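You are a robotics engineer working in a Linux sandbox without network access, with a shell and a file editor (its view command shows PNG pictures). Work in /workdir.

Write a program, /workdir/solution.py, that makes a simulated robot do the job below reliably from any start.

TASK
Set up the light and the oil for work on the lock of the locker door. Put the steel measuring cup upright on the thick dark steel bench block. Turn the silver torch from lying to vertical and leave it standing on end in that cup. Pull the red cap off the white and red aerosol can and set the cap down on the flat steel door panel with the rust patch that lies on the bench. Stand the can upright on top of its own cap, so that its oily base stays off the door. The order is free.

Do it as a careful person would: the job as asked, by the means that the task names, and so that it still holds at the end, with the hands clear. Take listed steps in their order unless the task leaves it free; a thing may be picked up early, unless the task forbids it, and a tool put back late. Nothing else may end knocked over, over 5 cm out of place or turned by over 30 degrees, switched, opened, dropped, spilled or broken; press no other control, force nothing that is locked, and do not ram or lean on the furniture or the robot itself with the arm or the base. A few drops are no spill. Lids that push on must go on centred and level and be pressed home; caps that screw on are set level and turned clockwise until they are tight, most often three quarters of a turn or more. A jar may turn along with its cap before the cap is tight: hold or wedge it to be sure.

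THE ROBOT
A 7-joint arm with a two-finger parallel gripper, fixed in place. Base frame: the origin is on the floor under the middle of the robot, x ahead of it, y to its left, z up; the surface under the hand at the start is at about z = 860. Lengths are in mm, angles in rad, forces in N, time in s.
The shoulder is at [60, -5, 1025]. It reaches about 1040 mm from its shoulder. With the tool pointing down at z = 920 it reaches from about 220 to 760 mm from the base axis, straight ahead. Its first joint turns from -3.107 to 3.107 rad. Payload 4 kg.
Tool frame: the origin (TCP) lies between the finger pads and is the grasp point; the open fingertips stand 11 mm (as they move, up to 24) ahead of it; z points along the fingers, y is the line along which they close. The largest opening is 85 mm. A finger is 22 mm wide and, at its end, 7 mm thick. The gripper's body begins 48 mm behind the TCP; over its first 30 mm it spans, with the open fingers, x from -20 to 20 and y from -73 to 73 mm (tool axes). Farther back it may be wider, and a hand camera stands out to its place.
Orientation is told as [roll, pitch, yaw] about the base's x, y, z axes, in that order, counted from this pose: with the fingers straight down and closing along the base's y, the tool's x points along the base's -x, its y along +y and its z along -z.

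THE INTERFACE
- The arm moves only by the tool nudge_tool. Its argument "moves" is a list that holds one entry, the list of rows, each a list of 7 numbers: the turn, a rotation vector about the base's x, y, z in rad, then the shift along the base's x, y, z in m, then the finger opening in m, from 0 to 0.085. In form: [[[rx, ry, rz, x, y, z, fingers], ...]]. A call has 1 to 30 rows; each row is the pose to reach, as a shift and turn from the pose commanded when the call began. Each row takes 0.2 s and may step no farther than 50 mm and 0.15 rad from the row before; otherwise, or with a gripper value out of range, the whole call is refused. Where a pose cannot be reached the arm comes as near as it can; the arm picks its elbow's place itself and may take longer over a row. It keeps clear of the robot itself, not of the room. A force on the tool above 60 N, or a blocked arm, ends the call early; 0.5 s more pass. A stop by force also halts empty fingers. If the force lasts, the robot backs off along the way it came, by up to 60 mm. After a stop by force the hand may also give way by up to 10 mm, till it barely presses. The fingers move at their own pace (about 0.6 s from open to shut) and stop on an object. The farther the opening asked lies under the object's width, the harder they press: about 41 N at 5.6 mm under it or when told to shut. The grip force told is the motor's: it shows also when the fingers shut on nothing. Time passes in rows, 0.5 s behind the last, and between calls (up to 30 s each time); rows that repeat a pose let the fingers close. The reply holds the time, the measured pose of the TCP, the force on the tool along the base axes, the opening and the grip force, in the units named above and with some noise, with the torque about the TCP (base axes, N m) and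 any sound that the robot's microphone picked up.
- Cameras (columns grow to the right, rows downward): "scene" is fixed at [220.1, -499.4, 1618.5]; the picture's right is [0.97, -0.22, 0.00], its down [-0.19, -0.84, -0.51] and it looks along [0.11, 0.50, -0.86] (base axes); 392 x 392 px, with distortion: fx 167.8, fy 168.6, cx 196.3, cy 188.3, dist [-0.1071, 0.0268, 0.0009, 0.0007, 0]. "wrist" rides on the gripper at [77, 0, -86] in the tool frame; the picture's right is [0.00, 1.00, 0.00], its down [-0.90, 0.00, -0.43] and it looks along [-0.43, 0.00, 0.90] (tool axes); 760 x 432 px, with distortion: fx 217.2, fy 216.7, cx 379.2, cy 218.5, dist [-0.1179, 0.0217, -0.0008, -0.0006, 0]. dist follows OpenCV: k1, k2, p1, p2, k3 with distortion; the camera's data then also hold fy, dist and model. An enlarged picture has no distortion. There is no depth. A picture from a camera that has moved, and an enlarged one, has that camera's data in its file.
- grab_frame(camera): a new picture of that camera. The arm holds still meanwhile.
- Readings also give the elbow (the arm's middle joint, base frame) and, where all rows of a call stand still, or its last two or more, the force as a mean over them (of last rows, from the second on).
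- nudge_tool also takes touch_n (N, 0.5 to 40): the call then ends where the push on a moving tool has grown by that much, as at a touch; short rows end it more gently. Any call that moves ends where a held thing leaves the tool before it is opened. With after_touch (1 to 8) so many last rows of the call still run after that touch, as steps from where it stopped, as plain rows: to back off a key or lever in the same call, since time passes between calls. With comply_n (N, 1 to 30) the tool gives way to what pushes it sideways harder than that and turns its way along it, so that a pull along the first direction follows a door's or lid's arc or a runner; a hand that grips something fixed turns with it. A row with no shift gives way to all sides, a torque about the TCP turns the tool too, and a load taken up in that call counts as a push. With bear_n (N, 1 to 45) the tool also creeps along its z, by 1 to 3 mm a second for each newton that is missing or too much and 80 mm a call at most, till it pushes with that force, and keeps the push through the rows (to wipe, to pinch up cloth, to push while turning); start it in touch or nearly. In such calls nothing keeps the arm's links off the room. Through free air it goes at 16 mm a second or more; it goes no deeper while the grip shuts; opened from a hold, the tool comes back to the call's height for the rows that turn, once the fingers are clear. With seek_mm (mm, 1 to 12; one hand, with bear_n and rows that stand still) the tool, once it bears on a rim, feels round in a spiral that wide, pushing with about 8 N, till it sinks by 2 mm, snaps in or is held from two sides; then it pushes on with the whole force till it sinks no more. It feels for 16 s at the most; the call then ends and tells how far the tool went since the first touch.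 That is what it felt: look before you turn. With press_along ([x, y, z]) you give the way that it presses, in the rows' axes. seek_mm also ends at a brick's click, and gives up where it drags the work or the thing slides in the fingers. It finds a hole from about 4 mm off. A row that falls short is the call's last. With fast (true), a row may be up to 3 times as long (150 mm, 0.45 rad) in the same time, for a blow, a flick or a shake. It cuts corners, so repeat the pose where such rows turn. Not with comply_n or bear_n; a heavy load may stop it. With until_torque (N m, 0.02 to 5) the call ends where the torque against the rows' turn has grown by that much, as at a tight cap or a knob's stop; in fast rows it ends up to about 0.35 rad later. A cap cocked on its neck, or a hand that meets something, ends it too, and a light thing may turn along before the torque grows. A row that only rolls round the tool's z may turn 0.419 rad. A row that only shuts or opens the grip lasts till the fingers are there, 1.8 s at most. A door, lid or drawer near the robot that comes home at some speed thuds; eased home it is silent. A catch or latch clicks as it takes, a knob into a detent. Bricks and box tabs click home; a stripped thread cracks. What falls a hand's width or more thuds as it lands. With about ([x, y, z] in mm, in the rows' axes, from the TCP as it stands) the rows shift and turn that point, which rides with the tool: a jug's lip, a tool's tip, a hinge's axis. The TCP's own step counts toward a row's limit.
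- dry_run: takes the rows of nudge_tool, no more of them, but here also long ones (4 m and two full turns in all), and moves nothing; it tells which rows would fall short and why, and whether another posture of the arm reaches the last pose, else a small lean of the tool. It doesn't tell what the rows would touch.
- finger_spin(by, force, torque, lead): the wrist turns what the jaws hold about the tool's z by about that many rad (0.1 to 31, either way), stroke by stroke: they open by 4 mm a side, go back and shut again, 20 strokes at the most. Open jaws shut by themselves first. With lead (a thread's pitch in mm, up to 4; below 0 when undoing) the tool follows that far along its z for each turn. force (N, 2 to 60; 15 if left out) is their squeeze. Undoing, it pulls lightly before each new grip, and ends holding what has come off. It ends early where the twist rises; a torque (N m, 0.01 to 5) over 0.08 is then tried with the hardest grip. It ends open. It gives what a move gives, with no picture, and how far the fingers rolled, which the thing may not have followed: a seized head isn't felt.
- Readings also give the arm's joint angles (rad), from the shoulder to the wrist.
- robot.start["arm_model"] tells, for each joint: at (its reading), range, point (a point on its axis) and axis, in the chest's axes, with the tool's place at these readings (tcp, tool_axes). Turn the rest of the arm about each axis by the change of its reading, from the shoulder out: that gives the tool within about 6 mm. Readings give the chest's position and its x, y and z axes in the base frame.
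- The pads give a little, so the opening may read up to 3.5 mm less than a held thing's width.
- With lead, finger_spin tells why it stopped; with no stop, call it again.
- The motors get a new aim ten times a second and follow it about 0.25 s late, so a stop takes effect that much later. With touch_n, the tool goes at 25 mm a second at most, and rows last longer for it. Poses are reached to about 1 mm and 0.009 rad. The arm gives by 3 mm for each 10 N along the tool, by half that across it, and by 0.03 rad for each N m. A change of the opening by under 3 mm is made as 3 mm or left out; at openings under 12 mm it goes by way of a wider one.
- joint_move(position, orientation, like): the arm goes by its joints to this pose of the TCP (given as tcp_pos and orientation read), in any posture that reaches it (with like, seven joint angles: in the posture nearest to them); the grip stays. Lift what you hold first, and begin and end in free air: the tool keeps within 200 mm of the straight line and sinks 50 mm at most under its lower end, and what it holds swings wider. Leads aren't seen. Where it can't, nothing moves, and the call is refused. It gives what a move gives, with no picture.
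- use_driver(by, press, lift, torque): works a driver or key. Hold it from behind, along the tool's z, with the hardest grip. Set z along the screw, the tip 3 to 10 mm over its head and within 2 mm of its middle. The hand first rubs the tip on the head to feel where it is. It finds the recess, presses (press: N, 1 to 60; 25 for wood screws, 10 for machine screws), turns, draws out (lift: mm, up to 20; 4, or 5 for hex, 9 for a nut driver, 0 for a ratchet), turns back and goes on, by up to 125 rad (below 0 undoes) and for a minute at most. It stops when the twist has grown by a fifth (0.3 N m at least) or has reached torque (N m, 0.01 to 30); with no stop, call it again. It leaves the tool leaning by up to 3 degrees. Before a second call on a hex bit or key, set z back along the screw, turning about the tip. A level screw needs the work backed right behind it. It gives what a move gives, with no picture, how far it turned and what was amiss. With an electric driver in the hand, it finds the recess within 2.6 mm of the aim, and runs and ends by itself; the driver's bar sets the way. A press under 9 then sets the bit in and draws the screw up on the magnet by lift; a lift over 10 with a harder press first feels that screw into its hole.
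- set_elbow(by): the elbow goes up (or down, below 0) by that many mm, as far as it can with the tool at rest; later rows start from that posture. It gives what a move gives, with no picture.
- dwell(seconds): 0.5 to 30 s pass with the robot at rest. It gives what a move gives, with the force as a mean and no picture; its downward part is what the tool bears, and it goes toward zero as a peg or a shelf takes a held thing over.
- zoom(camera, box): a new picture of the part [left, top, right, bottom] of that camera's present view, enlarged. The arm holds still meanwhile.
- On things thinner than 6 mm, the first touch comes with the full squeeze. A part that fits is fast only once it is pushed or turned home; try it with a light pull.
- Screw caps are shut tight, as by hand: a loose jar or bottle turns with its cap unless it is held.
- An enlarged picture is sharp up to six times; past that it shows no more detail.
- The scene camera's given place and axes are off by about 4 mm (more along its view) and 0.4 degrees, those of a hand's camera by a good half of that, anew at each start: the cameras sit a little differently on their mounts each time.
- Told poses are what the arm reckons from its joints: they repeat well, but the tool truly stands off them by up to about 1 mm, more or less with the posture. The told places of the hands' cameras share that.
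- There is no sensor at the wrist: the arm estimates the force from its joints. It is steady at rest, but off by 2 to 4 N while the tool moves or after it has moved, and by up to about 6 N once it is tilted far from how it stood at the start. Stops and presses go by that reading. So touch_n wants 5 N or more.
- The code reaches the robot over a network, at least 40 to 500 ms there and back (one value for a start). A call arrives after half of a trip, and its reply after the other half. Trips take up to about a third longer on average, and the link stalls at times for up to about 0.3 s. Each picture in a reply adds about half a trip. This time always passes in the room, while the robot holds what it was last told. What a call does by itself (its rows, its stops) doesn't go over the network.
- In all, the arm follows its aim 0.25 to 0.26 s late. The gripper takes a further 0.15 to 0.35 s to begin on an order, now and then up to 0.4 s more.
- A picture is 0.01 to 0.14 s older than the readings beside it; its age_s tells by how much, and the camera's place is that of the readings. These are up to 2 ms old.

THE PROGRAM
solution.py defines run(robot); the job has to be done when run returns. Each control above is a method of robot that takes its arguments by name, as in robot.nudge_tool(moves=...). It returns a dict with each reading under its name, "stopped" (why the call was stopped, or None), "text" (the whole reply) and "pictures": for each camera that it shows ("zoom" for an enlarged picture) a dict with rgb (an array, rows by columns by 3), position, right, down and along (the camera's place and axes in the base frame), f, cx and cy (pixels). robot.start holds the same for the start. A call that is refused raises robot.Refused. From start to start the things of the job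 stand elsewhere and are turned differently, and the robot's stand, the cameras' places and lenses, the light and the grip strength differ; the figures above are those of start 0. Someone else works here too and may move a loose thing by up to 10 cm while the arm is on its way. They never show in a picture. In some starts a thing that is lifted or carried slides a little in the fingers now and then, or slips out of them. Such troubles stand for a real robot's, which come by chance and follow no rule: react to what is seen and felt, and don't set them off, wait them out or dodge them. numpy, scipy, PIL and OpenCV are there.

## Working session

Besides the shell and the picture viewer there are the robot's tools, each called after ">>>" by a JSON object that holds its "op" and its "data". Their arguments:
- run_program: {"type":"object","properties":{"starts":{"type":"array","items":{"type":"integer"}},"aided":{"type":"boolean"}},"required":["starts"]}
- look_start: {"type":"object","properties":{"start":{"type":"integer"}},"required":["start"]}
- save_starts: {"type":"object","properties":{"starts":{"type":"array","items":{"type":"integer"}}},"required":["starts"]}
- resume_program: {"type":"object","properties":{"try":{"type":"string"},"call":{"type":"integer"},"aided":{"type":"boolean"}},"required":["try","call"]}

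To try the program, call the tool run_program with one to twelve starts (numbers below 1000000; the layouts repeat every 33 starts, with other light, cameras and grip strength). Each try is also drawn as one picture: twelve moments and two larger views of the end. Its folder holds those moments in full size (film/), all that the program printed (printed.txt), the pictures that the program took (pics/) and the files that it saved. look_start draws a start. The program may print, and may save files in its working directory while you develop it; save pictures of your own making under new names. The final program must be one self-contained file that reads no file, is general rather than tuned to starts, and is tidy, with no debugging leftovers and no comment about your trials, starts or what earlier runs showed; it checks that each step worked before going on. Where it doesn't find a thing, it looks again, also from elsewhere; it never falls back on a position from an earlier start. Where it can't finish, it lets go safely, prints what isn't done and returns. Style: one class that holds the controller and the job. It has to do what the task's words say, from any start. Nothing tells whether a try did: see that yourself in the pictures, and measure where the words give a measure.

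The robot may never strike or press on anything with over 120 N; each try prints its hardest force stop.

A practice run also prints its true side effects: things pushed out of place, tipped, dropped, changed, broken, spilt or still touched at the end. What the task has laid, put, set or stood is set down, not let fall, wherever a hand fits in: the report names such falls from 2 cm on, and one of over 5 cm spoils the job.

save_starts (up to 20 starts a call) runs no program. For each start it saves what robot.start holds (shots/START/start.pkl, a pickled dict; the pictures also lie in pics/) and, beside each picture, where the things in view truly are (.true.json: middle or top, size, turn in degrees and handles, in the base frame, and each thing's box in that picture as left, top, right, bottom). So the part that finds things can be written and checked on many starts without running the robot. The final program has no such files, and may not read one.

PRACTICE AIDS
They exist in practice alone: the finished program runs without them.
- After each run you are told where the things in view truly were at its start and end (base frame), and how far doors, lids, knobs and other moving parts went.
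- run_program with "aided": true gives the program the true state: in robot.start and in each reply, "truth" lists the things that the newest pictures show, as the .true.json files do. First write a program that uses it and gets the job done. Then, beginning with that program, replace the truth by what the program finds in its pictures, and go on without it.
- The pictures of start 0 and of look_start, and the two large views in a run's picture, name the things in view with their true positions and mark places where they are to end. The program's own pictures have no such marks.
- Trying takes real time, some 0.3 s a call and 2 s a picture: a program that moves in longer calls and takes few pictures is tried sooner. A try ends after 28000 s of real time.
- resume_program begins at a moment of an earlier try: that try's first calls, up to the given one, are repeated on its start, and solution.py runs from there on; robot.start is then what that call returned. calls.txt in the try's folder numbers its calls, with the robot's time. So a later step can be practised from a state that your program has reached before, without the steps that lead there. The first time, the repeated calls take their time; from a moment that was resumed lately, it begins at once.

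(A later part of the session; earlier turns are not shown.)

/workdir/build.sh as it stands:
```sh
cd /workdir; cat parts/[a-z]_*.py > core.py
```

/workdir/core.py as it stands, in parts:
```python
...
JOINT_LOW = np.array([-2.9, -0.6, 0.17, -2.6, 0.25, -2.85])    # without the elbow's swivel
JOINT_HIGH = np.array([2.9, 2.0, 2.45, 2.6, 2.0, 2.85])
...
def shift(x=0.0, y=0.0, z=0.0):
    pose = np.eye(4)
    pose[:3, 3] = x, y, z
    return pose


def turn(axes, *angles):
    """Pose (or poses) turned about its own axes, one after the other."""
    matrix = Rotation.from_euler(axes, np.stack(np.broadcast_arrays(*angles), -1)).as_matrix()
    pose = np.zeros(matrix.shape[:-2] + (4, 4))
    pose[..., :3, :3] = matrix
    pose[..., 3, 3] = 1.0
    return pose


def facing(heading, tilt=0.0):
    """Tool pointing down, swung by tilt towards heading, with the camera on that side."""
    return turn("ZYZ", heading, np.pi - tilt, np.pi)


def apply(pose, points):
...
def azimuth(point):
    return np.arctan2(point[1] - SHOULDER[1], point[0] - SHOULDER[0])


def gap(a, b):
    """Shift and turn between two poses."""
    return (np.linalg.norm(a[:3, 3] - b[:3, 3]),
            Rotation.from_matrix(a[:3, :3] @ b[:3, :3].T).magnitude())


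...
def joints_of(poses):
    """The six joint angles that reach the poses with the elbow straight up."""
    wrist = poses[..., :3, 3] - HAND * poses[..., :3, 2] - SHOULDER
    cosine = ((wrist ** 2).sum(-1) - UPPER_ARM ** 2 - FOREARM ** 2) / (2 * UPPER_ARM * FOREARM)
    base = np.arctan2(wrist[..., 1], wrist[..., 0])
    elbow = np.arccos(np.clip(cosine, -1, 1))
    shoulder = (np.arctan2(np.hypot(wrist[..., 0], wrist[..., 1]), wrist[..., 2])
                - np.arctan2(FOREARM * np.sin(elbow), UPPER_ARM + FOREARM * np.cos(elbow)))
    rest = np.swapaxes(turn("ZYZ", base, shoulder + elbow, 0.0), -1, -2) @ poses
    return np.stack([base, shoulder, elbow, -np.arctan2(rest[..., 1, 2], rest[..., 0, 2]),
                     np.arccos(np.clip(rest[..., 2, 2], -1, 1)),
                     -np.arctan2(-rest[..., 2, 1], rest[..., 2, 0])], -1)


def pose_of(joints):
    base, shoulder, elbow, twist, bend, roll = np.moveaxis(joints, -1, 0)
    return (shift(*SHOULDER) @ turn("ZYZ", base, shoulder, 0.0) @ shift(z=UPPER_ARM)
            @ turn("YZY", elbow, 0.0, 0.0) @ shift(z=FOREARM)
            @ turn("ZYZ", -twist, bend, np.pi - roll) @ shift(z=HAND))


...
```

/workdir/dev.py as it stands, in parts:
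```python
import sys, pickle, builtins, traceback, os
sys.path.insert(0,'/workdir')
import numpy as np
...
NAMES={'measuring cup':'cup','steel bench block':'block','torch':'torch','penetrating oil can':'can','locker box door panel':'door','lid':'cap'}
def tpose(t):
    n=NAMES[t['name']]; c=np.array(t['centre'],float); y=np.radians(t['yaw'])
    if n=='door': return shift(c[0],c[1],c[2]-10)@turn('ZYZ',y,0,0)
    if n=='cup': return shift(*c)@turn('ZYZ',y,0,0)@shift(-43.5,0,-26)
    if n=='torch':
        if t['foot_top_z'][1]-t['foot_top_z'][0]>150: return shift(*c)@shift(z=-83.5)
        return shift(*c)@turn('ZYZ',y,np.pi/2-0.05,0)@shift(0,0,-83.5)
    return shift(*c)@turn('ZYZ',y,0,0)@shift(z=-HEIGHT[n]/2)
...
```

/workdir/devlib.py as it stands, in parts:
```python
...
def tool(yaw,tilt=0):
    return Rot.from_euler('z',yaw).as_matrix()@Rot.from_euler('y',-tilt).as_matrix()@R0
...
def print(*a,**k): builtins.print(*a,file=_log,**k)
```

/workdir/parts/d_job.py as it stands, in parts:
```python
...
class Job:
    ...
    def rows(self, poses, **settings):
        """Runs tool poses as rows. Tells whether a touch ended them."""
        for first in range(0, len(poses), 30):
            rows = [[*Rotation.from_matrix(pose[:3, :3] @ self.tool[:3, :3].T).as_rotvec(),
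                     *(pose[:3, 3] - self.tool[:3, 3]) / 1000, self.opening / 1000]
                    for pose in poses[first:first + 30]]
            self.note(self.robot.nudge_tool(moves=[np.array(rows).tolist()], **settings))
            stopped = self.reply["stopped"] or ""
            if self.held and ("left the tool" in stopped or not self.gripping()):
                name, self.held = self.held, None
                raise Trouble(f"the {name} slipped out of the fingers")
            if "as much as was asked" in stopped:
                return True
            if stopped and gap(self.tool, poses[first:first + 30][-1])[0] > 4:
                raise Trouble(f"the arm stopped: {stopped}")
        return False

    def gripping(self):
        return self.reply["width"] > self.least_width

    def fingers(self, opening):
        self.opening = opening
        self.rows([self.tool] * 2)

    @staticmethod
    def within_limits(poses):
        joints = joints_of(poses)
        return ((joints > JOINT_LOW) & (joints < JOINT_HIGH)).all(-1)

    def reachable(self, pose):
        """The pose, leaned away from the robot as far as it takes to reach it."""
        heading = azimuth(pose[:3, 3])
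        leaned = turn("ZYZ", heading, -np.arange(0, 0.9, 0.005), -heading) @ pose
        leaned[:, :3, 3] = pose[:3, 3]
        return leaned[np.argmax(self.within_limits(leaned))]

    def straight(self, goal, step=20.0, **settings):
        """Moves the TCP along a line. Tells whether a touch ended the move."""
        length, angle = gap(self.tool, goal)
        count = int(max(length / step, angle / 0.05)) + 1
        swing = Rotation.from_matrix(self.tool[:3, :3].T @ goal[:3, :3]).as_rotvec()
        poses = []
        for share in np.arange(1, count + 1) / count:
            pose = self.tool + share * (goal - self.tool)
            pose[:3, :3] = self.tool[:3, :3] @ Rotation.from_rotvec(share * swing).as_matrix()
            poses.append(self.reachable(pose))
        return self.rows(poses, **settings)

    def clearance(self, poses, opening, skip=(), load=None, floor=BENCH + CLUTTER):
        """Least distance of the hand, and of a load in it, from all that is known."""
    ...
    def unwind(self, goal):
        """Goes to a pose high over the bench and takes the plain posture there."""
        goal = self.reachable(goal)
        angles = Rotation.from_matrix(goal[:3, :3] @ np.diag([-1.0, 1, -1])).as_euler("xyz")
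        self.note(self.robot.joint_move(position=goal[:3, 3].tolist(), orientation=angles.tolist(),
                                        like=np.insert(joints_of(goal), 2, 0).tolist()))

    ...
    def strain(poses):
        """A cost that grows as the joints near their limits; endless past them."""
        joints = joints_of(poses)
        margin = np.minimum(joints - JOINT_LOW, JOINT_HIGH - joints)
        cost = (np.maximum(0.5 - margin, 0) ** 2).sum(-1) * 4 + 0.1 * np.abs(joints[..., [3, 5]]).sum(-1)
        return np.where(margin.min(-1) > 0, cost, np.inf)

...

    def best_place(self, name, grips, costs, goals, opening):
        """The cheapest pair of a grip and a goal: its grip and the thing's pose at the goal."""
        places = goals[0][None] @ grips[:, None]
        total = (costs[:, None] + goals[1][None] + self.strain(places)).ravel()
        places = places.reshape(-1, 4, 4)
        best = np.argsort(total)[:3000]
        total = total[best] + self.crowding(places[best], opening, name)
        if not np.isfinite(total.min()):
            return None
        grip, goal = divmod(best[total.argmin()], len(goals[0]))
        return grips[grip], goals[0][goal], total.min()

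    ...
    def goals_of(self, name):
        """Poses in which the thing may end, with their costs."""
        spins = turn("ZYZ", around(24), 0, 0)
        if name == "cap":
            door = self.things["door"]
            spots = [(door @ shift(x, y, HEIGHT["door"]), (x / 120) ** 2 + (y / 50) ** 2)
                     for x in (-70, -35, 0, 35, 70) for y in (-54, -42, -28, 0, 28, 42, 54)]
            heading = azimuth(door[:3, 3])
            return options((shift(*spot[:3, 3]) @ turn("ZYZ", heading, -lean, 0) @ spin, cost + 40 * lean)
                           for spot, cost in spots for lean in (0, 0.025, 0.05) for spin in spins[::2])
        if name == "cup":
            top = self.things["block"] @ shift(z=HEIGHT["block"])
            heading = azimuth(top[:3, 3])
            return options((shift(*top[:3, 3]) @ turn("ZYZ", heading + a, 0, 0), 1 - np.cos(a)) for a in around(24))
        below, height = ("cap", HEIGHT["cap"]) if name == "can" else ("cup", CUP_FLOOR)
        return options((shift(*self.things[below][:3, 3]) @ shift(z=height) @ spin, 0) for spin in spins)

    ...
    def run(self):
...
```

```bash
cd /workdir && python - <<'E'
import re
s=open('parts/a_head.py').read()
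a=s.index('def turn('); b=s.index('def facing(')
s=s[:a]+'''def turn(axes, *angles):
    """Pose (or poses) turned about its own axes, one after the other."""
    pose = np.eye(4)
    for axis, angle in zip(axes, angles):
        i, j = {"X": (1, 2), "Y": (2, 0), "Z": (0, 1)}[axis]
        step = np.tile(np.eye(4), np.shape(angle) + (1, 1))
        step[..., i, i] = step[..., j, j] = np.cos(angle)
        step[..., j, i] = np.sin(angle)
        step[..., i, j] = -np.sin(angle)
        pose = pose @ step
    return pose


'''+s[b:]
s=s.replace('turn("ZYZ", base, shoulder + elbow, 0.0)','turn("ZY", base, shoulder + elbow)').replace('turn("ZYZ", base, shoulder, 0.0)','turn("ZY", base, shoulder)').replace('turn("YZY", elbow, 0.0, 0.0)','turn("Y", elbow)')
open('parts/a_head.py','w').write(s)
s=open('parts/d_job.py').read()
s=re.sub(r'turn\("ZYZ", ([^,]+(?:\(\d+\))?), 0, 0\)',r'turn("Z", \1)',s).replace('turn("ZYZ", heading, -lean, 0)','turn("ZY", heading, -lean)')
open('parts/d_job.py','w').write(s)
E
sh build.sh; grep -n 'turn(' core.py
cat > fake.py <<'E'
# kinematic stand-in for the robot: checks the planner on saved starts
import sys, pickle, json, time
sys.path.insert(0,'/workdir')
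import numpy as np
from dev import *
class Fake:
    class Refused(Exception): pass
    def __init__(s,k):
        s.start=pickle.load(open(f'/workdir/shots/{k}/start.pkl','rb')); s.truth={}
        for c in ('scene','wrist'):
            for t in json.load(open(f'/workdir/shots/{k}/pics/000_{c}.true.json'))['things']:
                if t['name'] in NAMES: s.truth[NAMES[t['name']]]=t
        s.nrows=0
    def rep(s,T,w,stop=None):
        return dict(tcp_pos=T[:3,3].tolist(),orientation=Rotation.from_matrix(T[:3,:3]@np.diag([-1.,1,-1])).as_euler('xyz').tolist(),width=w,stopped=stop,text='pop')
    def joint_move(s,position,orientation,like): return dict(tcp_pos=position,orientation=orientation,width=85,stopped=None,text='')
    def nudge_tool(s,moves,touch_n=None):
        m=np.array(moves[0]); T0=s.job.tool; prev=T0; stop=None
        if touch_n and s.job.held: m=m[:-4]; stop='as much as was asked'
        for r in m:
            T=T0.copy(); T[:3,:3]=Rotation.from_rotvec(r[:3]).as_matrix()@T0[:3,:3]; T[:3,3]+=r[3:6]*1000
            g=gap(T,prev); prev=T; s.nrows+=1
            if g[0]>50 or g[1]>0.15: print('   STEP',g)
            q=joints_of(T)
            if (q<JOINT_LOW-0.03).any() or (q>JOINT_HIGH+0.03).any(): s.bad.add(s.job.now+str(np.where((q<JOINT_LOW-0.03)|(q>JOINT_HIGH+0.03))[0]))
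        return s.rep(T,r[6]*1000 or {'cap':65,'can':65,'cup':1,'torch':28}[s.job.now],stop)
class J(Job):
    now=''
    def look_at(s,n): pass
    def take(s,n):
        s.now=n; super().take(n); s.out.append('%s tilt %d q%s'%(n,np.degrees(np.arccos(-s.tool[2,2])),np.round(joints_of(s.tool)[3:],1).tolist()))
    def fingers(s,w):
        if w>0: s.out.append('> %d q%s c%d'%(np.degrees(np.arccos(-s.tool[2,2])),np.round(joints_of(s.tool)[3:],1).tolist(),s.clearance(s.tool,w,skip=(s.now,))))
        super().fingers(w)
    def find_all(s):
        for n,t in s.robot.truth.items(): s.things[n]=tpose(t)
        a=azimuth(s.things['can'][:3,3]); s.unwind(shift(60+430*np.cos(a),430*np.sin(a),1220)@facing(a-1.4,0.3))
if __name__=='__main__':
  for k in (map(int,sys.argv[1:]) if sys.argv[1:] else range(33)):
    f=Fake(k); f.bad=set(); j=J(f); j.out=[]; f.job=j; t=time.time()
    try: j.run()
    except (Trouble,KeyError) as e: j.out.append('FAIL '+repr(e))
    d=np.linalg.inv(j.things['door'])@j.things['cap'][:,3]
    print(k,'%.0fs'%(time.time()-t),f.nrows,d[:2].round(),*j.out[(2 if len(j.out)>7 else 0):],f.bad or '')
E
python fake.py 2>&1 | cut -c1-260
```

```text
26:def turn(axes, *angles):
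41:    return turn("ZYZ", heading, np.pi - tilt, np.pi)
79:    rest = np.swapaxes(turn("ZY", base, shoulder + elbow), -1, -2) @ poses
87:    return (shift(*SHOULDER) @ turn("ZY", base, shoulder) @ shift(z=UPPER_ARM)
88:            @ turn("Y", elbow) @ shift(z=FOREARM)
89:            @ turn("ZYZ", -twist, bend, np.pi - roll) @ shift(z=HAND))
152:        self.tool = (shift(*reply["tcp_pos"]) @ turn("ZYX", *reply["orientation"][::-1])
189:        leaned = turn("ZYZ", heading, -np.arange(0, 0.9, 0.005), -heading) @ pose
296:            return options((turn("Z", a) @ shift(36.5, 0, 38) @ facing(side), np.cos(a) / 2)
301:        return options((shift(z=87) @ facing(a, tilt) @ turn("Z", spin) @ shift(z=-depth),
308:        spins = turn("Z", around(24))
314:            return options((shift(*spot[:3, 3]) @ turn("ZY", heading, -lean) @ spin, cost + 40 * lean)
319:            return options((shift(*top[:3, 3]) @ turn("Z", heading + a), 1 - np.cos(a)) for a in around(24))
0 1s 430 [0. 0.] can tilt 51 q[0.8, 1.3, -2.5] > 51 q[-0.9, 1.4, 1.9] c76 cup tilt 0 q[-0.0, 1.2, -1.3] > 0 q[-0.0, 0.9, 1.6] c14 torch tilt 21 q[0.4, 0.8, -1.2] > 65 q[-0.9, 1.5, -0.5] c25 
1 1s 437 [35.  0.] can tilt 51 q[-0.8, 1.5, 2.3] > 51 q[0.9, 1.3, -1.7] c93 cup tilt 0 q[-0.0, 1.2, -1.4] > 0 q[-0.0, 1.2, 1.6] c14 torch tilt 21 q[0.4, 1.1, -1.2] > 65 q[-1.2, 1.3, -0.8] c25 
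2 1s 428 [ -0. -28.] can tilt 51 q[0.8, 1.4, -2.4] > 51 q[-0.9, 1.3, 1.7] c93 cup tilt 0 q[0.0, 1.0, -0.0] > 0 q[-0.0, 1.2, 1.6] c14 torch tilt 15 q[0.2, 1.4, 0.9] > 83 q[-1.3, 1.6, 2.5] c27 
3 1s 422 [35.  0.] can tilt 51 q[-0.8, 1.4, 2.4] > 51 q[0.9, 1.3, -1.7] c93 cup tilt 0 q[-0.0, 1.1, -1.3] > 0 q[-0.0, 1.1, 1.6] c14 torch tilt 21 q[0.4, 1.1, -1.7] > 65 q[-1.1, 1.5, -0.7] c25 
4 1s 383 [35.  0.] can tilt 51 q[-0.8, 1.4, 2.4] > 51 q[0.9, 1.3, -1.7] c93 cup tilt 0 q[0.0, 0.9, -0.4] > 0 q[0.0, 1.2, -1.0] c14 torch tilt 21 q[0.3, 1.4, -2.2] > 65 q[-1.1, 1.5, -0.9] c25 
5 1s 407 [0. 0.] can tilt 51 q[-0.9, 1.3, 2.4] > 51 q[-0.9, 1.4, 1.8] c76 cup tilt 0 q[0.0, 1.0, -0.6] > 0 q[-0.0, 1.1, 1.6] c14 torch tilt 8 q[-0.0, 1.4, -0.8] > 91 q[-1.2, 1.8, 2.5] c27 
6 1s 407 [ 35. -54.] can tilt 51 q[0.8, 1.4, -2.4] > 51 q[-0.9, 1.4, 1.7] c93 cup tilt 0 q[0.0, 1.2, -1.3] > 0 q[-0.0, 1.1, 1.6] c14 torch tilt 21 q[-0.4, 0.8, 1.0] > 65 q[-1.1, 1.5, -0.8] c25 
7 1s 389 [ 35. -54.] can tilt 51 q[-0.8, 1.5, 2.4] > 51 q[-0.9, 1.4, 1.7] c93 cup tilt 0 q[0.0, 1.2, -1.1] > 0 q[-0.0, 1.0, 1.6] c14 torch tilt 21 q[0.4, 1.0, -1.1] > 65 q[-1.1, 1.5, -0.7] c25 
8 1s 398 [ 35. -28.] can tilt 51 q[-0.8, 1.4, 2.5] > 51 q[0.9, 1.3, -1.7] c93 cup tilt 0 q[-0.0, 0.9, -0.3] > 0 q[0.0, 1.3, -1.0] c14 torch tilt 21 q[0.2, 0.7, -0.4] > 65 q[-1.1, 1.5, -1.0] c25 
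9 1s 413 [ -0. -28.] can tilt 51 q[0.8, 1.5, -2.2] > 51 q[-0.9, 1.3, 1.7] c93 cup tilt 0 q[0.0, 1.0, -1.0] > 0 q[-0.0, 1.0, 1.6] c14 torch tilt 12 q[-0.0, 1.8, -0.0] > 74 q[-1.0, 1.6, 2.6] c26 
10 1s 346 [-0.  0.] can tilt 51 q[-0.6, 1.4, 2.6] > 51 q[-1.0, 1.2, 1.8] c76 cup tilt 0 q[0.0, 0.8, -0.2] > 0 q[0.0, 1.0, -1.0] c14 torch tilt 21 q[0.1, 1.5, 0.3] > 65 q[-1.0, 1.5, 2.5] c25 
11 1s 424 [ -0. -28.] can tilt 51 q[0.8, 1.4, -2.4] > 51 q[-0.9, 1.3, 1.7] c93 cup tilt 0 q[0.0, 1.2, -1.3] > 0 q[-0.0, 1.0, 1.6] c14 torch tilt 4 q[0.0, 1.4, 0.5] > 83 q[-1.0, 1.7, 2.7] c27 
12 1s 351 [ -0. -28.] can tilt 51 q[-0.8, 1.4, 2.4] > 51 q[-0.9, 1.3, 1.7] c93 cup tilt 0 q[-0.0, 1.2, 1.5] > 0 q[0.0, 1.1, -1.6] c14 torch tilt 21 q[-0.1, 0.8, 0.3] > 65 q[-1.0, 1.5, -0.8] c25 
13 1s 379 [ -0. -28.] can tilt 51 q[-0.9, 1.3, 2.4] > 51 q[-0.9, 1.3, 1.7] c93 cup tilt 0 q[0.0, 1.1, -0.2] > 0 q[-0.0, 1.2, 1.9] c14 torch tilt 12 q[0.2, 1.6, 0.9] > 74 q[-1.3, 1.5, 2.4] c26 
14 1s 408 [ -0. -28.] can tilt 51 q[0.7, 1.4, -2.5] > 51 q[-0.9, 1.3, 1.7] c93 cup tilt 0 q[0.0, 1.1, -0.1] > 0 q[-0.0, 1.0, 1.3] c14 torch tilt 21 q[0.3, 1.2, -1.0] > 65 q[-0.9, 1.5, -0.6] c25 
15 1s 339 [  0. -28.] can tilt 51 q[-0.8, 1.5, 2.3] > 51 q[-0.9, 1.3, 1.7] c93 cup tilt 0 q[0.0, 0.8, 0.4] > 0 q[0.0, 1.0, -1.6] c14 torch tilt 21 q[-0.4, 0.9, 1.1] > 65 q[-1.0, 1.5, -0.6] c25 
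16 1s 400 [  0. -28.] can tilt 51 q[0.8, 1.4, -2.5] > 51 q[-0.9, 1.3, 1.7] c93 cup tilt 0 q[0.0, 0.9, -0.6] > 0 q[0.0, 1.1, -1.0] c14 torch tilt 4 q[-0.0, 1.5, -0.6] > 83 q[-1.2, 1.7, 2.6] c27 
17 1s 367 [-0. -0.] can tilt 51 q[-0.8, 1.5, 2.3] > 51 q[-0.9, 1.4, 1.8] c76 cup tilt 0 q[0.0, 0.9, -0.0] > 0 q[0.0, 1.0, -1.3] c14 torch tilt 21 q[-0.2, 0.8, 0.5] > 65 q[-1.1, 1.4, -0.7] c25 
18 1s 405 [ 35. -54.] can tilt 51 q[0.9, 1.4, -2.1] > 51 q[-0.9, 1.4, 1.7] c93 cup tilt 0 q[-0.0, 1.0, 0.5] > 0 q[0.0, 1.2, -1.6] c14 torch tilt 4 q[-0.1, 1.5, -1.2] > 83 q[-1.4, 1.5, 2.5] c27 
19 1s 363 [-0.  0.] can tilt 51 q[-0.8, 1.4, 2.4] > 51 q[-1.0, 1.2, 1.8] c76 cup tilt 0 q[0.0, 0.8, -0.1] > 0 q[0.0, 1.0, -1.0] c14 torch tilt 4 q[0.0, 1.5, 0.1] > 83 q[-1.0, 1.8, 2.7] c27 
20 1s 358 [  0. -28.] can tilt 51 q[-0.9, 1.3, 2.2] > 51 q[-0.9, 1.3, 1.7] c93 cup tilt 0 q[0.0, 0.8, -0.0] > 0 q[0.0, 1.1, -1.6] c14 torch tilt 21 q[-0.2, 1.6, -0.5] > 65 q[-1.0, 1.6, 2.3] c25 
21 1s 393 [0. 0.] can tilt 51 q[0.8, 1.4, -2.4] > 51 q[-0.9, 1.3, 1.8] c76 cup tilt 0 q[0.0, 0.8, -0.1] > 0 q[-0.0, 1.0, 1.6] c14 torch tilt 21 q[-0.4, 1.0, 1.9] > 65 q[-1.0, 1.5, -0.7] c25 
22 1s 386 [-0.  0.] can tilt 51 q[-0.8, 1.5, 2.4] > 51 q[-1.0, 1.2, 1.8] c76 cup tilt 0 q[0.0, 1.1, -0.7] > 0 q[-0.0, 0.9, 1.6] c14 torch tilt 12 q[-0.1, 1.7, -0.4] > 74 q[1.0, 1.6, -2.7] c26 
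23 1s 402 [-0.  0.] can tilt 51 q[0.7, 1.4, -2.6] > 51 q[-1.0, 1.2, 1.8] c76 cup tilt 0 q[0.0, 0.8, -0.8] > 0 q[0.0, 1.1, -1.0] c14 torch tilt 21 q[0.5, 0.8, -1.6] > 65 q[-1.1, 1.5, -0.8] c25 
24 1s 415 [  0. -28.] can tilt 51 q[0.8, 1.4, -2.4] > 51 q[-0.9, 1.3, 1.7] c93 cup tilt 0 q[0.0, 0.9, -0.1] > 0 q[-0.0, 1.1, 1.3] c14 torch tilt 12 q[-0.2, 1.6, -1.0] > 74 q[-1.1, 1.6, 2.5] c26 
25 1s 393 [ 35. -54.] can tilt 51 q[0.9, 1.4, -2.1] > 51 q[-0.9, 1.4, 1.7] c93 cup tilt 0 q[-0.0, 0.8, -0.6] > 0 q[0.0, 1.2, -1.0] c14 torch tilt 21 q[-0.1, 0.9, 0.3] > 65 q[-1.1, 1.4, -0.9] c25 
   STEP (np.float64(4.4444444444444535), 0.6372069602081931)
26 1s 373 [0. 0.] can tilt 51 q[-0.8, 1.4, 2.5] > 51 q[-0.9, 1.4, 1.9] c76 cup tilt 0 q[-0.0, 0.8, -1.2] > 0 q[-0.0, 0.9, -0.4] c14 torch tilt 4 q[0.0, 1.6, 0.1] > 83 q[-0.7, 1.8, 2.8] c27 
27 1s 382 [  0. -28.] can tilt 51 q[0.8, 1.4, -2.2] > 51 q[-0.9, 1.3, 1.7] c93 cup tilt 0 q[-0.0, 0.9, 0.4] > 0 q[0.0, 1.2, -1.6] c14 torch tilt 12 q[0.1, 1.5, 0.4] > 74 q[-1.2, 1.6, 2.3] c26 
28 1s 406 [-0. -0.] can tilt 51 q[0.7, 1.4, -2.6] > 51 q[-0.9, 1.4, 1.8] c76 cup tilt 0 q[-0.0, 0.9, 0.0] > 0 q[0.0, 1.0, -1.0] c14 torch tilt 8 q[0.1, 1.5, 0.7] > 83 q[-1.1, 1.7, 2.7] c27 
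29 1s 351 [  0. -28.] can tilt 51 q[-0.8, 1.5, 2.3] > 51 q[-0.9, 1.3, 1.7] c93 cup tilt 0 q[0.0, 0.8, -0.3] > 0 q[0.0, 1.3, -1.0] c14 torch tilt 21 q[0.2, 1.3, 0.5] > 65 q[-1.1, 1.5, 2.2] c25 
30 1s 368 [ 35. -42.] can tilt 51 q[-0.9, 1.4, 2.1] > 51 q[0.9, 1.3, -1.7] c93 cup tilt 0 q[-0.0, 1.0, 0.6] > 0 q[0.0, 1.1, -1.6] c14 torch tilt 21 q[-0.4, 0.9, 1.0] > 65 q[-1.1, 1.5, -0.8] c25 
31 1s 364 [0. 0.] can tilt 51 q[-0.7, 1.4, 2.6] > 51 q[-0.9, 1.3, 1.8] c76 cup tilt 0 q[-0.0, 0.8, 0.5] > 0 q[0.0, 1.0, -1.6] c14 torch tilt 21 q[0.4, 0.8, -1.0] > 65 q[-1.0, 1.5, -0.7] c25 
32 1s 357 [ -0. -28.] can tilt 51 q[-0.8, 1.3, 2.5] > 51 q[-0.9, 1.3, 1.7] c93 cup tilt 0 q[-0.0, 0.9, 0.2] > 0 q[0.0, 1.2, -1.9] c14 torch tilt 21 q[0.0, 0.5, -0.0] > 65 q[-1.1, 1.5, -0.9] c25 
```

```bash
cd /workdir && python - <<'E'
s=open('parts/d_job.py').read()
a=s.index('    @staticmethod\n    def within_limits'); b=s.index('    def straight(')
s=s[:a]+'''    @staticmethod
    def reachable(pose):
        """The pose, leaned away from the robot as far as it takes to reach out to it."""
        heading = azimuth(pose[:3, 3])
        leaned = turn("ZYZ", heading, -np.arange(0, 0.9, 0.005), -heading) @ pose
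        leaned[:, :3, 3] = pose[:3, 3]
        joints = joints_of(leaned)
        return leaned[np.argmax((joints[:, 2] > JOINT_LOW[2]) & (joints[:, 4] < JOINT_HIGH[4]))]

'''+s[b:]
s=s.replace("np.maximum(0.5 - margin, 0) ** 2).sum(-1) * 4 + 0.1 *","np.maximum(0.35 - margin, 0) ** 2).sum(-1) * 8 + 0.15 *")
s=s.replace('''    def best_place(self, name, grips, costs, goals, opening):''','''    def best_place(self, name, grips, costs, goals, opening):''')
s=s.replace('''        total = (costs[:, None] + goals[1][None] + self.strain(places)).ravel()
''','''        swing = np.abs(joints_of(places) - joints_of(self.things[name] @ grips)[:, None]).sum(-1)
        total = (costs[:, None] + goals[1][None] + self.strain(places) + 0.1 * swing).ravel()
''')
open('parts/d_job.py','w').write(s)
E
sh build.sh; python fake.py 0 2 5 6 10 26 | cut -c1-260
```

```text
0 1s 387 [0. 0.] can tilt 51 q[0.7, 1.4, -2.5] > 51 q[1.0, 1.1, -1.8] c93 cup tilt 0 q[-0.0, 1.2, -1.3] > 0 q[-0.0, 0.9, 1.3] c14 torch tilt 21 q[0.4, 0.8, -1.2] > 65 q[-0.8, 1.7, -0.5] c25 
2 1s 389 [35.  0.] can tilt 51 q[0.7, 1.6, -2.4] > 51 q[1.0, 1.1, -1.7] c93 cup tilt 0 q[0.0, 1.0, -0.0] > 0 q[-0.0, 1.2, 1.6] c14 torch tilt 8 q[0.0, 1.5, 1.0] > 91 q[-1.3, 1.8, 2.5] c27 
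5 1s 400 [0. 0.] can tilt 51 q[0.8, 1.4, -2.4] > 51 q[1.0, 1.1, -1.8] c93 cup tilt 0 q[0.0, 1.0, -0.6] > 0 q[-0.0, 1.1, 1.3] c14 torch tilt 8 q[-0.0, 1.4, -0.8] > 91 q[-1.2, 1.8, 2.5] c27 
6 1s 364 [ 35. -54.] can tilt 51 q[0.7, 1.6, -2.4] > 51 q[1.0, 1.2, -1.7] c93 cup tilt 0 q[0.0, 1.2, -1.3] > 0 q[-0.0, 1.1, 1.3] c14 torch tilt 21 q[-0.4, 0.8, 1.0] > 65 q[-1.1, 1.5, -0.8] c25 
10 1s 352 [-0.  0.] can tilt 51 q[0.7, 1.4, -2.6] > 51 q[1.0, 1.2, -1.8] c93 cup tilt 0 q[0.0, 0.8, -0.2] > 0 q[0.0, 1.0, -0.7] c14 torch tilt 21 q[0.1, 1.5, 0.3] > 65 q[-0.9, 1.7, 2.4] c25 
26 1s 347 [0. 0.] can tilt 51 q[-0.7, 1.5, 2.5] > 51 q[-0.9, 1.7, 1.9] c61 cup tilt 0 q[-0.0, 0.9, -0.3] > 0 q[0.0, 0.9, -0.1] c14 torch tilt 4 q[0.0, 1.6, 0.1] > 83 q[-0.7, 1.8, 2.8] c27 
```

>>> {"op": "run_program", "data": {"starts": [0,2], "aided": true}}

```text
start 0: the program ran to its end; ended at 155 s after 97 calls; force stops 0; side effects: none; picture: runs/016_start0/film.png
truly, at the start (base frame, mm): measuring cup middle [434.0, -324.0, 886.0], turned 158.0 degrees; steel bench block middle [408.0, 73.0, 885.0], turned 57.0 degrees; torch middle [359.0, -523.0, 882.0], turned 73.0 degrees; penetrating oil can middle [418.0, -86.0, 941.0], turned -134.0 degrees; locker box door panel middle [685.0, 76.0, 870.0], turned -92.0 degrees; lid middle [418.0, -86.0, 1013.0], turned -134.0 degrees
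truly, at the end (base frame, mm): measuring cup middle [448.0, 73.0, 936.0], turned 0.0 degrees; steel bench block middle [408.0, 73.0, 885.0], turned 57.0 degrees; torch middle [404.0, 73.0, 997.0], turned 91.0 degrees; penetrating oil can middle [685.0, 76.0, 1006.0], turned -73.0 degrees; locker box door panel middle [685.0, 76.0, 870.0], turned -92.0 degrees; lid middle [684.0, 76.0, 903.0], turned -113.0 degrees
truly, parts that move: locker box door stop turns from -45 (shut) to 60 (open) degrees: 40 at the start, 40 to 40 on the way, 40 at the end; middle bench drawer slides from 0 (shut) to 320 (open) mm: 0 at the start, 0 to 0 on the way, 0 at the end; left bench drawer slides from 0 (shut) to 320 (open) mm: 0 at the start, 0 to 0 on the way, 0 at the end; left fixing tab turns from 0 (shut) to 60 (open) degrees: 50 at the start, 50 to 50 on the way, 50 at the end; locker box door lock barrel turns from 0 (shut) to 360 (open) degrees: -0 at the start, -0 to -0 on the way, -0 at the end; locker box hinge turns from 0 (shut) to 95 (open) degrees: 0 at the start, 0 to 0 on the way, 0 at the end; right fixing tab turns from 0 (shut) to 60 (open) degrees: 50 at the start, 50 to 50 on the way, 50 at the end; right bench drawer slides from 0 (shut) to 320 (open) mm: 0 at the start, 0 to 0 on the way, 0 at the end

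start 2: the program ran to its end; ended at 137 s after 113 calls; force stops 0; side effects: torch is still touched; picture: runs/016_start2/film.png
truly, at the start (base frame, mm): measuring cup middle [511.0, 148.0, 886.0], turned -65.0 degrees; steel bench block middle [124.0, 544.0, 885.0], turned -118.0 degrees; torch middle [794.0, -176.0, 882.0], turned 44.0 degrees; penetrating oil can middle [409.0, 253.0, 941.0], turned -62.0 degrees; locker box door panel middle [466.0, 574.0, 870.0], turned -47.0 degrees; lid middle [409.0, 253.0, 1013.0], turned -62.0 degrees
truly, at the end (base frame, mm): measuring cup middle [128.0, 583.0, 936.0], turned 84.0 degrees; steel bench block middle [124.0, 544.0, 885.0], turned -118.0 degrees; torch middle [122.0, 541.0, 1048.0], turned 156.0 degrees; penetrating oil can middle [490.0, 549.0, 1006.0], turned -1.0 degrees; locker box door panel middle [466.0, 574.0, 870.0], turned -47.0 degrees; lid middle [490.0, 548.0, 903.0], turned -35.0 degrees; sanding block middle [262.0, 757.0, 875.0], turned 40.0 degrees
truly, parts that move: locker box door stop turns from -45 (shut) to 60 (open) degrees: 40 at the start, 40 to 40 on the way, 40 at the end; middle bench drawer slides from 0 (shut) to 320 (open) mm: 0 at the start, 0 to 0 on the way, 0 at the end; left fixing tab turns from 0 (shut) to 60 (open) degrees: 50 at the start, 50 to 50 on the way, 50 at the end; locker box door lock barrel turns from 0 (shut) to 360 (open) degrees: -0 at the start, -0 to -0 on the way, 0 at the end; locker box hinge turns from 0 (shut) to 95 (open) degrees: 0 at the start, 0 to 0 on the way, 0 at the end; right fixing tab turns from 0 (shut) to 60 (open) degrees: 50 at the start, 50 to 50 on the way, 50 at the end; vice jaw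 slides from 0 (shut) to 80 (open) mm: 0 at the start, 0 to 0 on the way, 0 at the end; vice screw bar turns from 0 (shut) to 200 (open) degrees: 0 at the start, 0 to 0 on the way, 0 at the end
FAILED Trouble('the torch found nothing to stand on')
```

```bash
cd /workdir; grep -v 'zoom' runs/016_start2/log.txt | cut -c1-200 | tail -75
```

```text
28 t30 go pull_cap [408, 257, 1007] q [0.6, 0.3, -0.0, 1.6, 0.0, 1.2, -0.2] F [-3, 1, 8] w 66.0 35  | cap in hand [-0. -0. -6.] y-61 t1
29 t30 go pull_cap [408, 256, 1009] q [0.7, 0.3, -0.0, 1.6, 0.1, 1.2, -0.2] F [-1, -2, 10] w 66.0 35  | cap in hand [ 1. -0. -6.] y-61 t4
30 t31 go pull_cap [410, 252, 1007] q [0.6, 0.3, -0.0, 1.6, 0.0, 1.2, -0.1] F [2, -4, 10] w 66.0 36  | cap in hand [-0. -0. -6.] y-61 t0
31 t32 go pull_cap [408, 252, 1007] q [0.6, 0.3, -0.0, 1.6, 0.0, 1.2, -0.1] F [-1, -2, 0] w 66.0 35  | cap in hand [ 1. -0. -6.] y-61 t0
32 t32 go pull_cap [408, 252, 1007] q [0.6, 0.3, -0.0, 1.6, 0.0, 1.2, -0.1] F [-3, -5, 15] w 66.0 35  | cap in hand [ 1.  0. -6.] y-61 t0
33 t33 go pull_cap [411, 250, 1007] q [0.6, 0.3, -0.0, 1.6, -0.0, 1.2, -0.1] F [0, -7, 16] w 66.0 35  | cap in hand [-0. -0. -7.] y-62 t1
34 t34 go pull_cap [413, 250, 1009] q [0.5, 0.3, -0.0, 1.6, -0.1, 1.2, -0.0] F [2, -7, 19] w 66.0 35  | cap in hand [ 1. -0. -6.] y-61 t5
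35 t35 go pull_cap [408, 256, 1007] q [0.6, 0.3, -0.0, 1.6, 0.0, 1.2, -0.1] F [-1, 0, 14] w 66.0 35  | cap in hand [-0. -0. -6.] y-61 t0
36 t35 go pull_cap [409, 257, 1007] q [0.6, 0.3, -0.0, 1.6, 0.0, 1.2, -0.2] F [-3, 2, 14] w 66.0 35  | cap in hand [-0. -1. -7.] y-61 t2
37 t36 go pull_cap [408, 259, 1009] q [0.7, 0.3, -0.0, 1.6, 0.1, 1.2, -0.2] F [-2, 3, 16] w 66.0 35  | cap in hand [ 1. -0. -6.] y-61 t5
38 t37 go pull_cap [412, 251, 1007] q [0.6, 0.3, -0.0, 1.6, 0.0, 1.2, -0.2] F [2, -6, 13] w 66.0 35  | cap in hand [ 1. -0. -6.] y-62 t0
39 t38 go pull_cap [410, 253, 1008] q [0.6, 0.3, -0.0, 1.6, 0.0, 1.2, -0.1] F [1, -4, 3] w 66.0 34  | cap in hand [ 1. -0. -7.] y-62 t1 heard: pop
40 t39 go pull_cap straight [408, 252, 1051] q [0.6, 0.3, -0.0, 1.5, 0.0, 1.4, -0.1] F [0, -1, 0] w 66.0 35  | cap in hand [-0. -1. -7.] y-62 t1
41 grab_frame wrist | cap in hand [-0. -1. -7.] y-62 t1
44 t41 go put straight [409, 253, 1067] q [0.6, 0.3, -0.0, 1.4, 0.0, 1.4, -0.1] F [-1, -3, -2] w 66.0 35  | cap in hand [ 1. -0. -7.] y-62 t1
45 t44 go put travel [490, 549, 956] q [0.9, 1.2, -0.1, 0.2, 0.1, 1.8, 0.0] F [0, -3, 1] w 66.0 35  | cap in hand [ 1.  0. -6.] y-34 t0
46 grab_frame wrist | cap in hand [ 1.  0. -6.] y-34 t0
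49 t45 go put straight [490, 548, 956] q [0.9, 1.1, -0.1, 0.2, 0.1, 1.8, 0.0] F [-1, -2, 0] w 66.0 35  | cap in hand [ 1. -0. -6.] y-34 t1
50 t47 go put straight [490, 548, 909] q [0.9, 1.1, -0.1, 0.4, 0.1, 1.6, 0.0] F [0, -2, 2] w 66.0 34  | cap in hand [-0. -0. -6.] y-35 t1
51 t49 go put straight [490, 548, 898] q [0.9, 1.1, -0.1, 0.4, 0.1, 1.6, 0.0] F [1, -2, 2] w 66.0 34 stopped in row 9: the force  | cap in hand [-0. -0. -6.] y-35 t1
52 t50 go put fingers [490, 548, 898] q [0.9, 1.1, -0.1, 0.4, 0.1, 1.6, 0.0] F [1, -2, 2] w 85.1 0  
53 t53 go put straight [490, 548, 998] q [0.9, 1.1, -0.1, 0.2, 0.1, 1.8, 0.0] F [0, -1, -2] w 85.1 0  
54 grab_frame wrist 
57 t58 go take travel [374, 323, 1029] q [1.5, 0.8, 0.6, 1.2, 0.4, 1.7, -2.1] F [2, 0, -7] w 85.1 0  
58 grab_frame wrist 
61 t59 go take straight [387, 294, 1003] q [1.5, 0.8, 0.6, 1.4, 0.4, 1.6, -2.1] F [1, -1, -5] w 85.1 0  
62 t62 go take straight [410, 253, 967] q [1.4, 0.8, 0.6, 1.5, 0.4, 1.4, -2.2] F [0, 0, -5] w 85.1 0  
63 t64 go take fingers [410, 254, 968] q [1.4, 0.8, 0.6, 1.5, 0.4, 1.4, -2.2] F [0, 0, -5] w 66.0 34  
64 t66 go put straight [410, 254, 1028] q [1.4, 0.7, 0.6, 1.4, 0.5, 1.5, -2.1] F [1, -1, -11] w 66.0 34  | can in hand [-20.   0.  19.] y-62 t0
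65 t70 go put travel [338, 548, 1057] q [1.7, 0.7, 0.4, 1.3, 0.7, 1.2, -1.7] F [-1, -1, -6] w 66.0 35  | can in hand [-20.  -0.  19.] y0 t0
66 grab_frame wrist | can in hand [-20.  -0.  19.] y0 t0
69 t72 go put straight [488, 548, 1058] q [1.4, 0.7, 0.3, 1.2, 0.7, 1.0, -1.5] F [-1, -2, -6] w 66.0 34  | can in hand [-19.  -0.  19.] y0 t0
70 t73 go put straight [487, 548, 1044] q [1.4, 0.7, 0.4, 1.2, 0.7, 1.0, -1.5] F [0, -1, -5] w 66.0 35  | can in hand [-20.  -0.  19.] y0 t0
71 t75 go put straight [488, 549, 1034] q [1.4, 0.8, 0.4, 1.2, 0.7, 1.0, -1.5] F [1, 0, -4] w 66.0 34 stopped in row 10: the force | can in hand [-20.  -0.  19.] y-1 t0
72 t77 go put fingers [488, 549, 1034] q [1.4, 0.8, 0.4, 1.2, 0.7, 1.0, -1.5] F [1, 0, -3] w 84.9 0  
73 t79 go put straight [409, 548, 1096] q [1.6, 0.7, 0.4, 1.2, 0.7, 1.2, -1.5] F [0, 0, -4] w 84.9 0  
74 grab_frame wrist 
77 t83 go take travel [477, 220, 998] q [0.5, 0.4, 0.1, 1.5, -0.0, 1.2, -0.0] F [-1, -2, 0] w 34.5 0  
78 grab_frame wrist 
81 t84 go take straight [477, 221, 958] q [0.5, 0.5, 0.1, 1.6, -0.0, 1.1, -0.0] F [-1, -2, 1] w 34.5 0  
82 t87 go take straight [478, 220, 898] q [0.5, 0.5, 0.1, 1.6, -0.0, 1.0, -0.0] F [0, -2, 2] w 34.5 0  
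83 t88 go take fingers [478, 219, 902] q [0.5, 0.5, 0.1, 1.6, -0.0, 1.0, -0.0] F [0, -4, 6] w 5.5 34  
84 t90 go put straight [477, 221, 958] q [0.5, 0.5, 0.1, 1.5, -0.0, 1.1, -0.0] F [1, 0, 0] w 5.5 33  | cup in hand [-0. 77. 18.] y-65 t5
85 t97 go put travel [120, 508, 978] q [1.1, 0.6, -0.6, 1.3, 0.4, 1.3, 1.3] F [0, -2, -1] w 5.5 33  | cup in hand [ 1. 77. 18.] y84 t5
86 grab_frame wrist | cup in hand [ 1. 77. 18.] y84 t5
89 t98 go put straight [119, 508, 978] q [1.1, 0.6, -0.6, 1.3, 0.4, 1.3, 1.3] F [0, -2, -1] w 5.5 33  | cup in hand [-0. 77. 18.] y84 t5
90 t98 go put straight [121, 507, 959] q [1.1, 0.6, -0.6, 1.4, 0.4, 1.2, 1.3] F [0, -2, 0] w 5.5 34  | cup in hand [ 1. 77. 18.] y84 t5
91 t101 go put straight [121, 508, 952] q [1.1, 0.6, -0.6, 1.4, 0.4, 1.2, 1.3] F [0, -2, 0] w 5.5 33 stopped in row 8: the force  | cup in hand [ 1. 77. 18.] y84 t4
92 t102 go put fingers [120, 508, 952] q [1.1, 0.6, -0.6, 1.4, 0.4, 1.2, 1.3] F [0, -2, 0] w 34.0 0  
93 t104 go put straight [119, 508, 1052] q [1.1, 0.6, -0.6, 1.2, 0.3, 1.5, 1.3] F [-1, -2, -2] w 34.0 0  
94 grab_frame wrist 
97 t112 go take travel [781, -170, 1006] q [-0.2, 1.1, -0.2, 0.2, 0.1, 1.6, 1.0] F [1, -1, -2] w 58.0 0  
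98 t112 go take travel [781, -169, 988] q [-0.2, 1.1, -0.1, 0.2, 0.1, 1.6, 1.0] F [1, -1, -1] w 58.0 0  
99 grab_frame wrist 
102 t114 go take straight [787, -171, 947] q [-0.2, 1.2, -0.1, 0.2, 0.1, 1.6, 1.0] F [1, -2, 1] w 58.0 0  
103 t117 go take straight [795, -172, 887] q [-0.2, 1.2, -0.1, 0.3, 0.1, 1.5, 1.0] F [0, -2, -1] w 58.0 0  
104 t119 go take fingers [795, -173, 888] q [-0.2, 1.2, -0.1, 0.3, 0.1, 1.5, 1.0] F [0, -2, -1] w 29.2 35  
105 t121 go put straight [794, -173, 945] q [-0.2, 1.2, -0.1, 0.1, 0.1, 1.6, 1.0] F [-1, -1, -3] w 29.2 34  | torch in hand [53. -0. 10.] y43 t1
106 t128 go put travel [488, 379, 1024] q [0.1, 1.0, -0.7, 0.8, -0.3, 1.6, 1.5] F [-1, -3, 1] w 29.2 35  | torch in hand [53.  1. 10.] y113 t50
107 t131 go put travel [203, 508, 1067] q [0.3, 1.3, -1.1, 1.3, -0.6, 1.4, 1.9] F [1, 1, 0] w 29.2 35  | torch in hand [54. -0.  9.] y155 t87
108 grab_frame wrist | torch in hand [54.  1.  9.] y155 t87
111 t132 go put straight [130, 537, 1067] q [0.3, 1.2, -1.1, 1.4, -0.6, 1.2, 2.0] F [0, 1, 1] w 29.2 35  | torch in hand [54.  0.  9.] y155 t87
112 t134 go put straight [128, 537, 1013] q [0.4, 1.3, -1.1, 1.5, -0.6, 1.1, 2.1] F [1, 2, 0] w 29.2 34  | torch in hand [53. -0.  9.] y151 t87
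113 t137 go put straight [129, 538, 994] q [0.4, 1.4, -1.1, 1.4, -0.6, 1.1, 2.1] F [-1, 1, 0] w 29.2 35  | torch in hand [54.  1.  9.] y156 t87
FAILED Traceback (most recent call last):
  File "/workdir/dev.py", line 49, in go
    try: job.run()
         ~~~~~~~^^
  File "/workdir/core.py", line 407, in run
    self.put(name, below)
    ~~~~~~~~^^^^^^^^^^^^^
  File "/workdir/core.py", line 371, in put
    raise Trouble(f"the {name} found nothing to stand on")
core.Trouble: the torch found nothing to stand on
```

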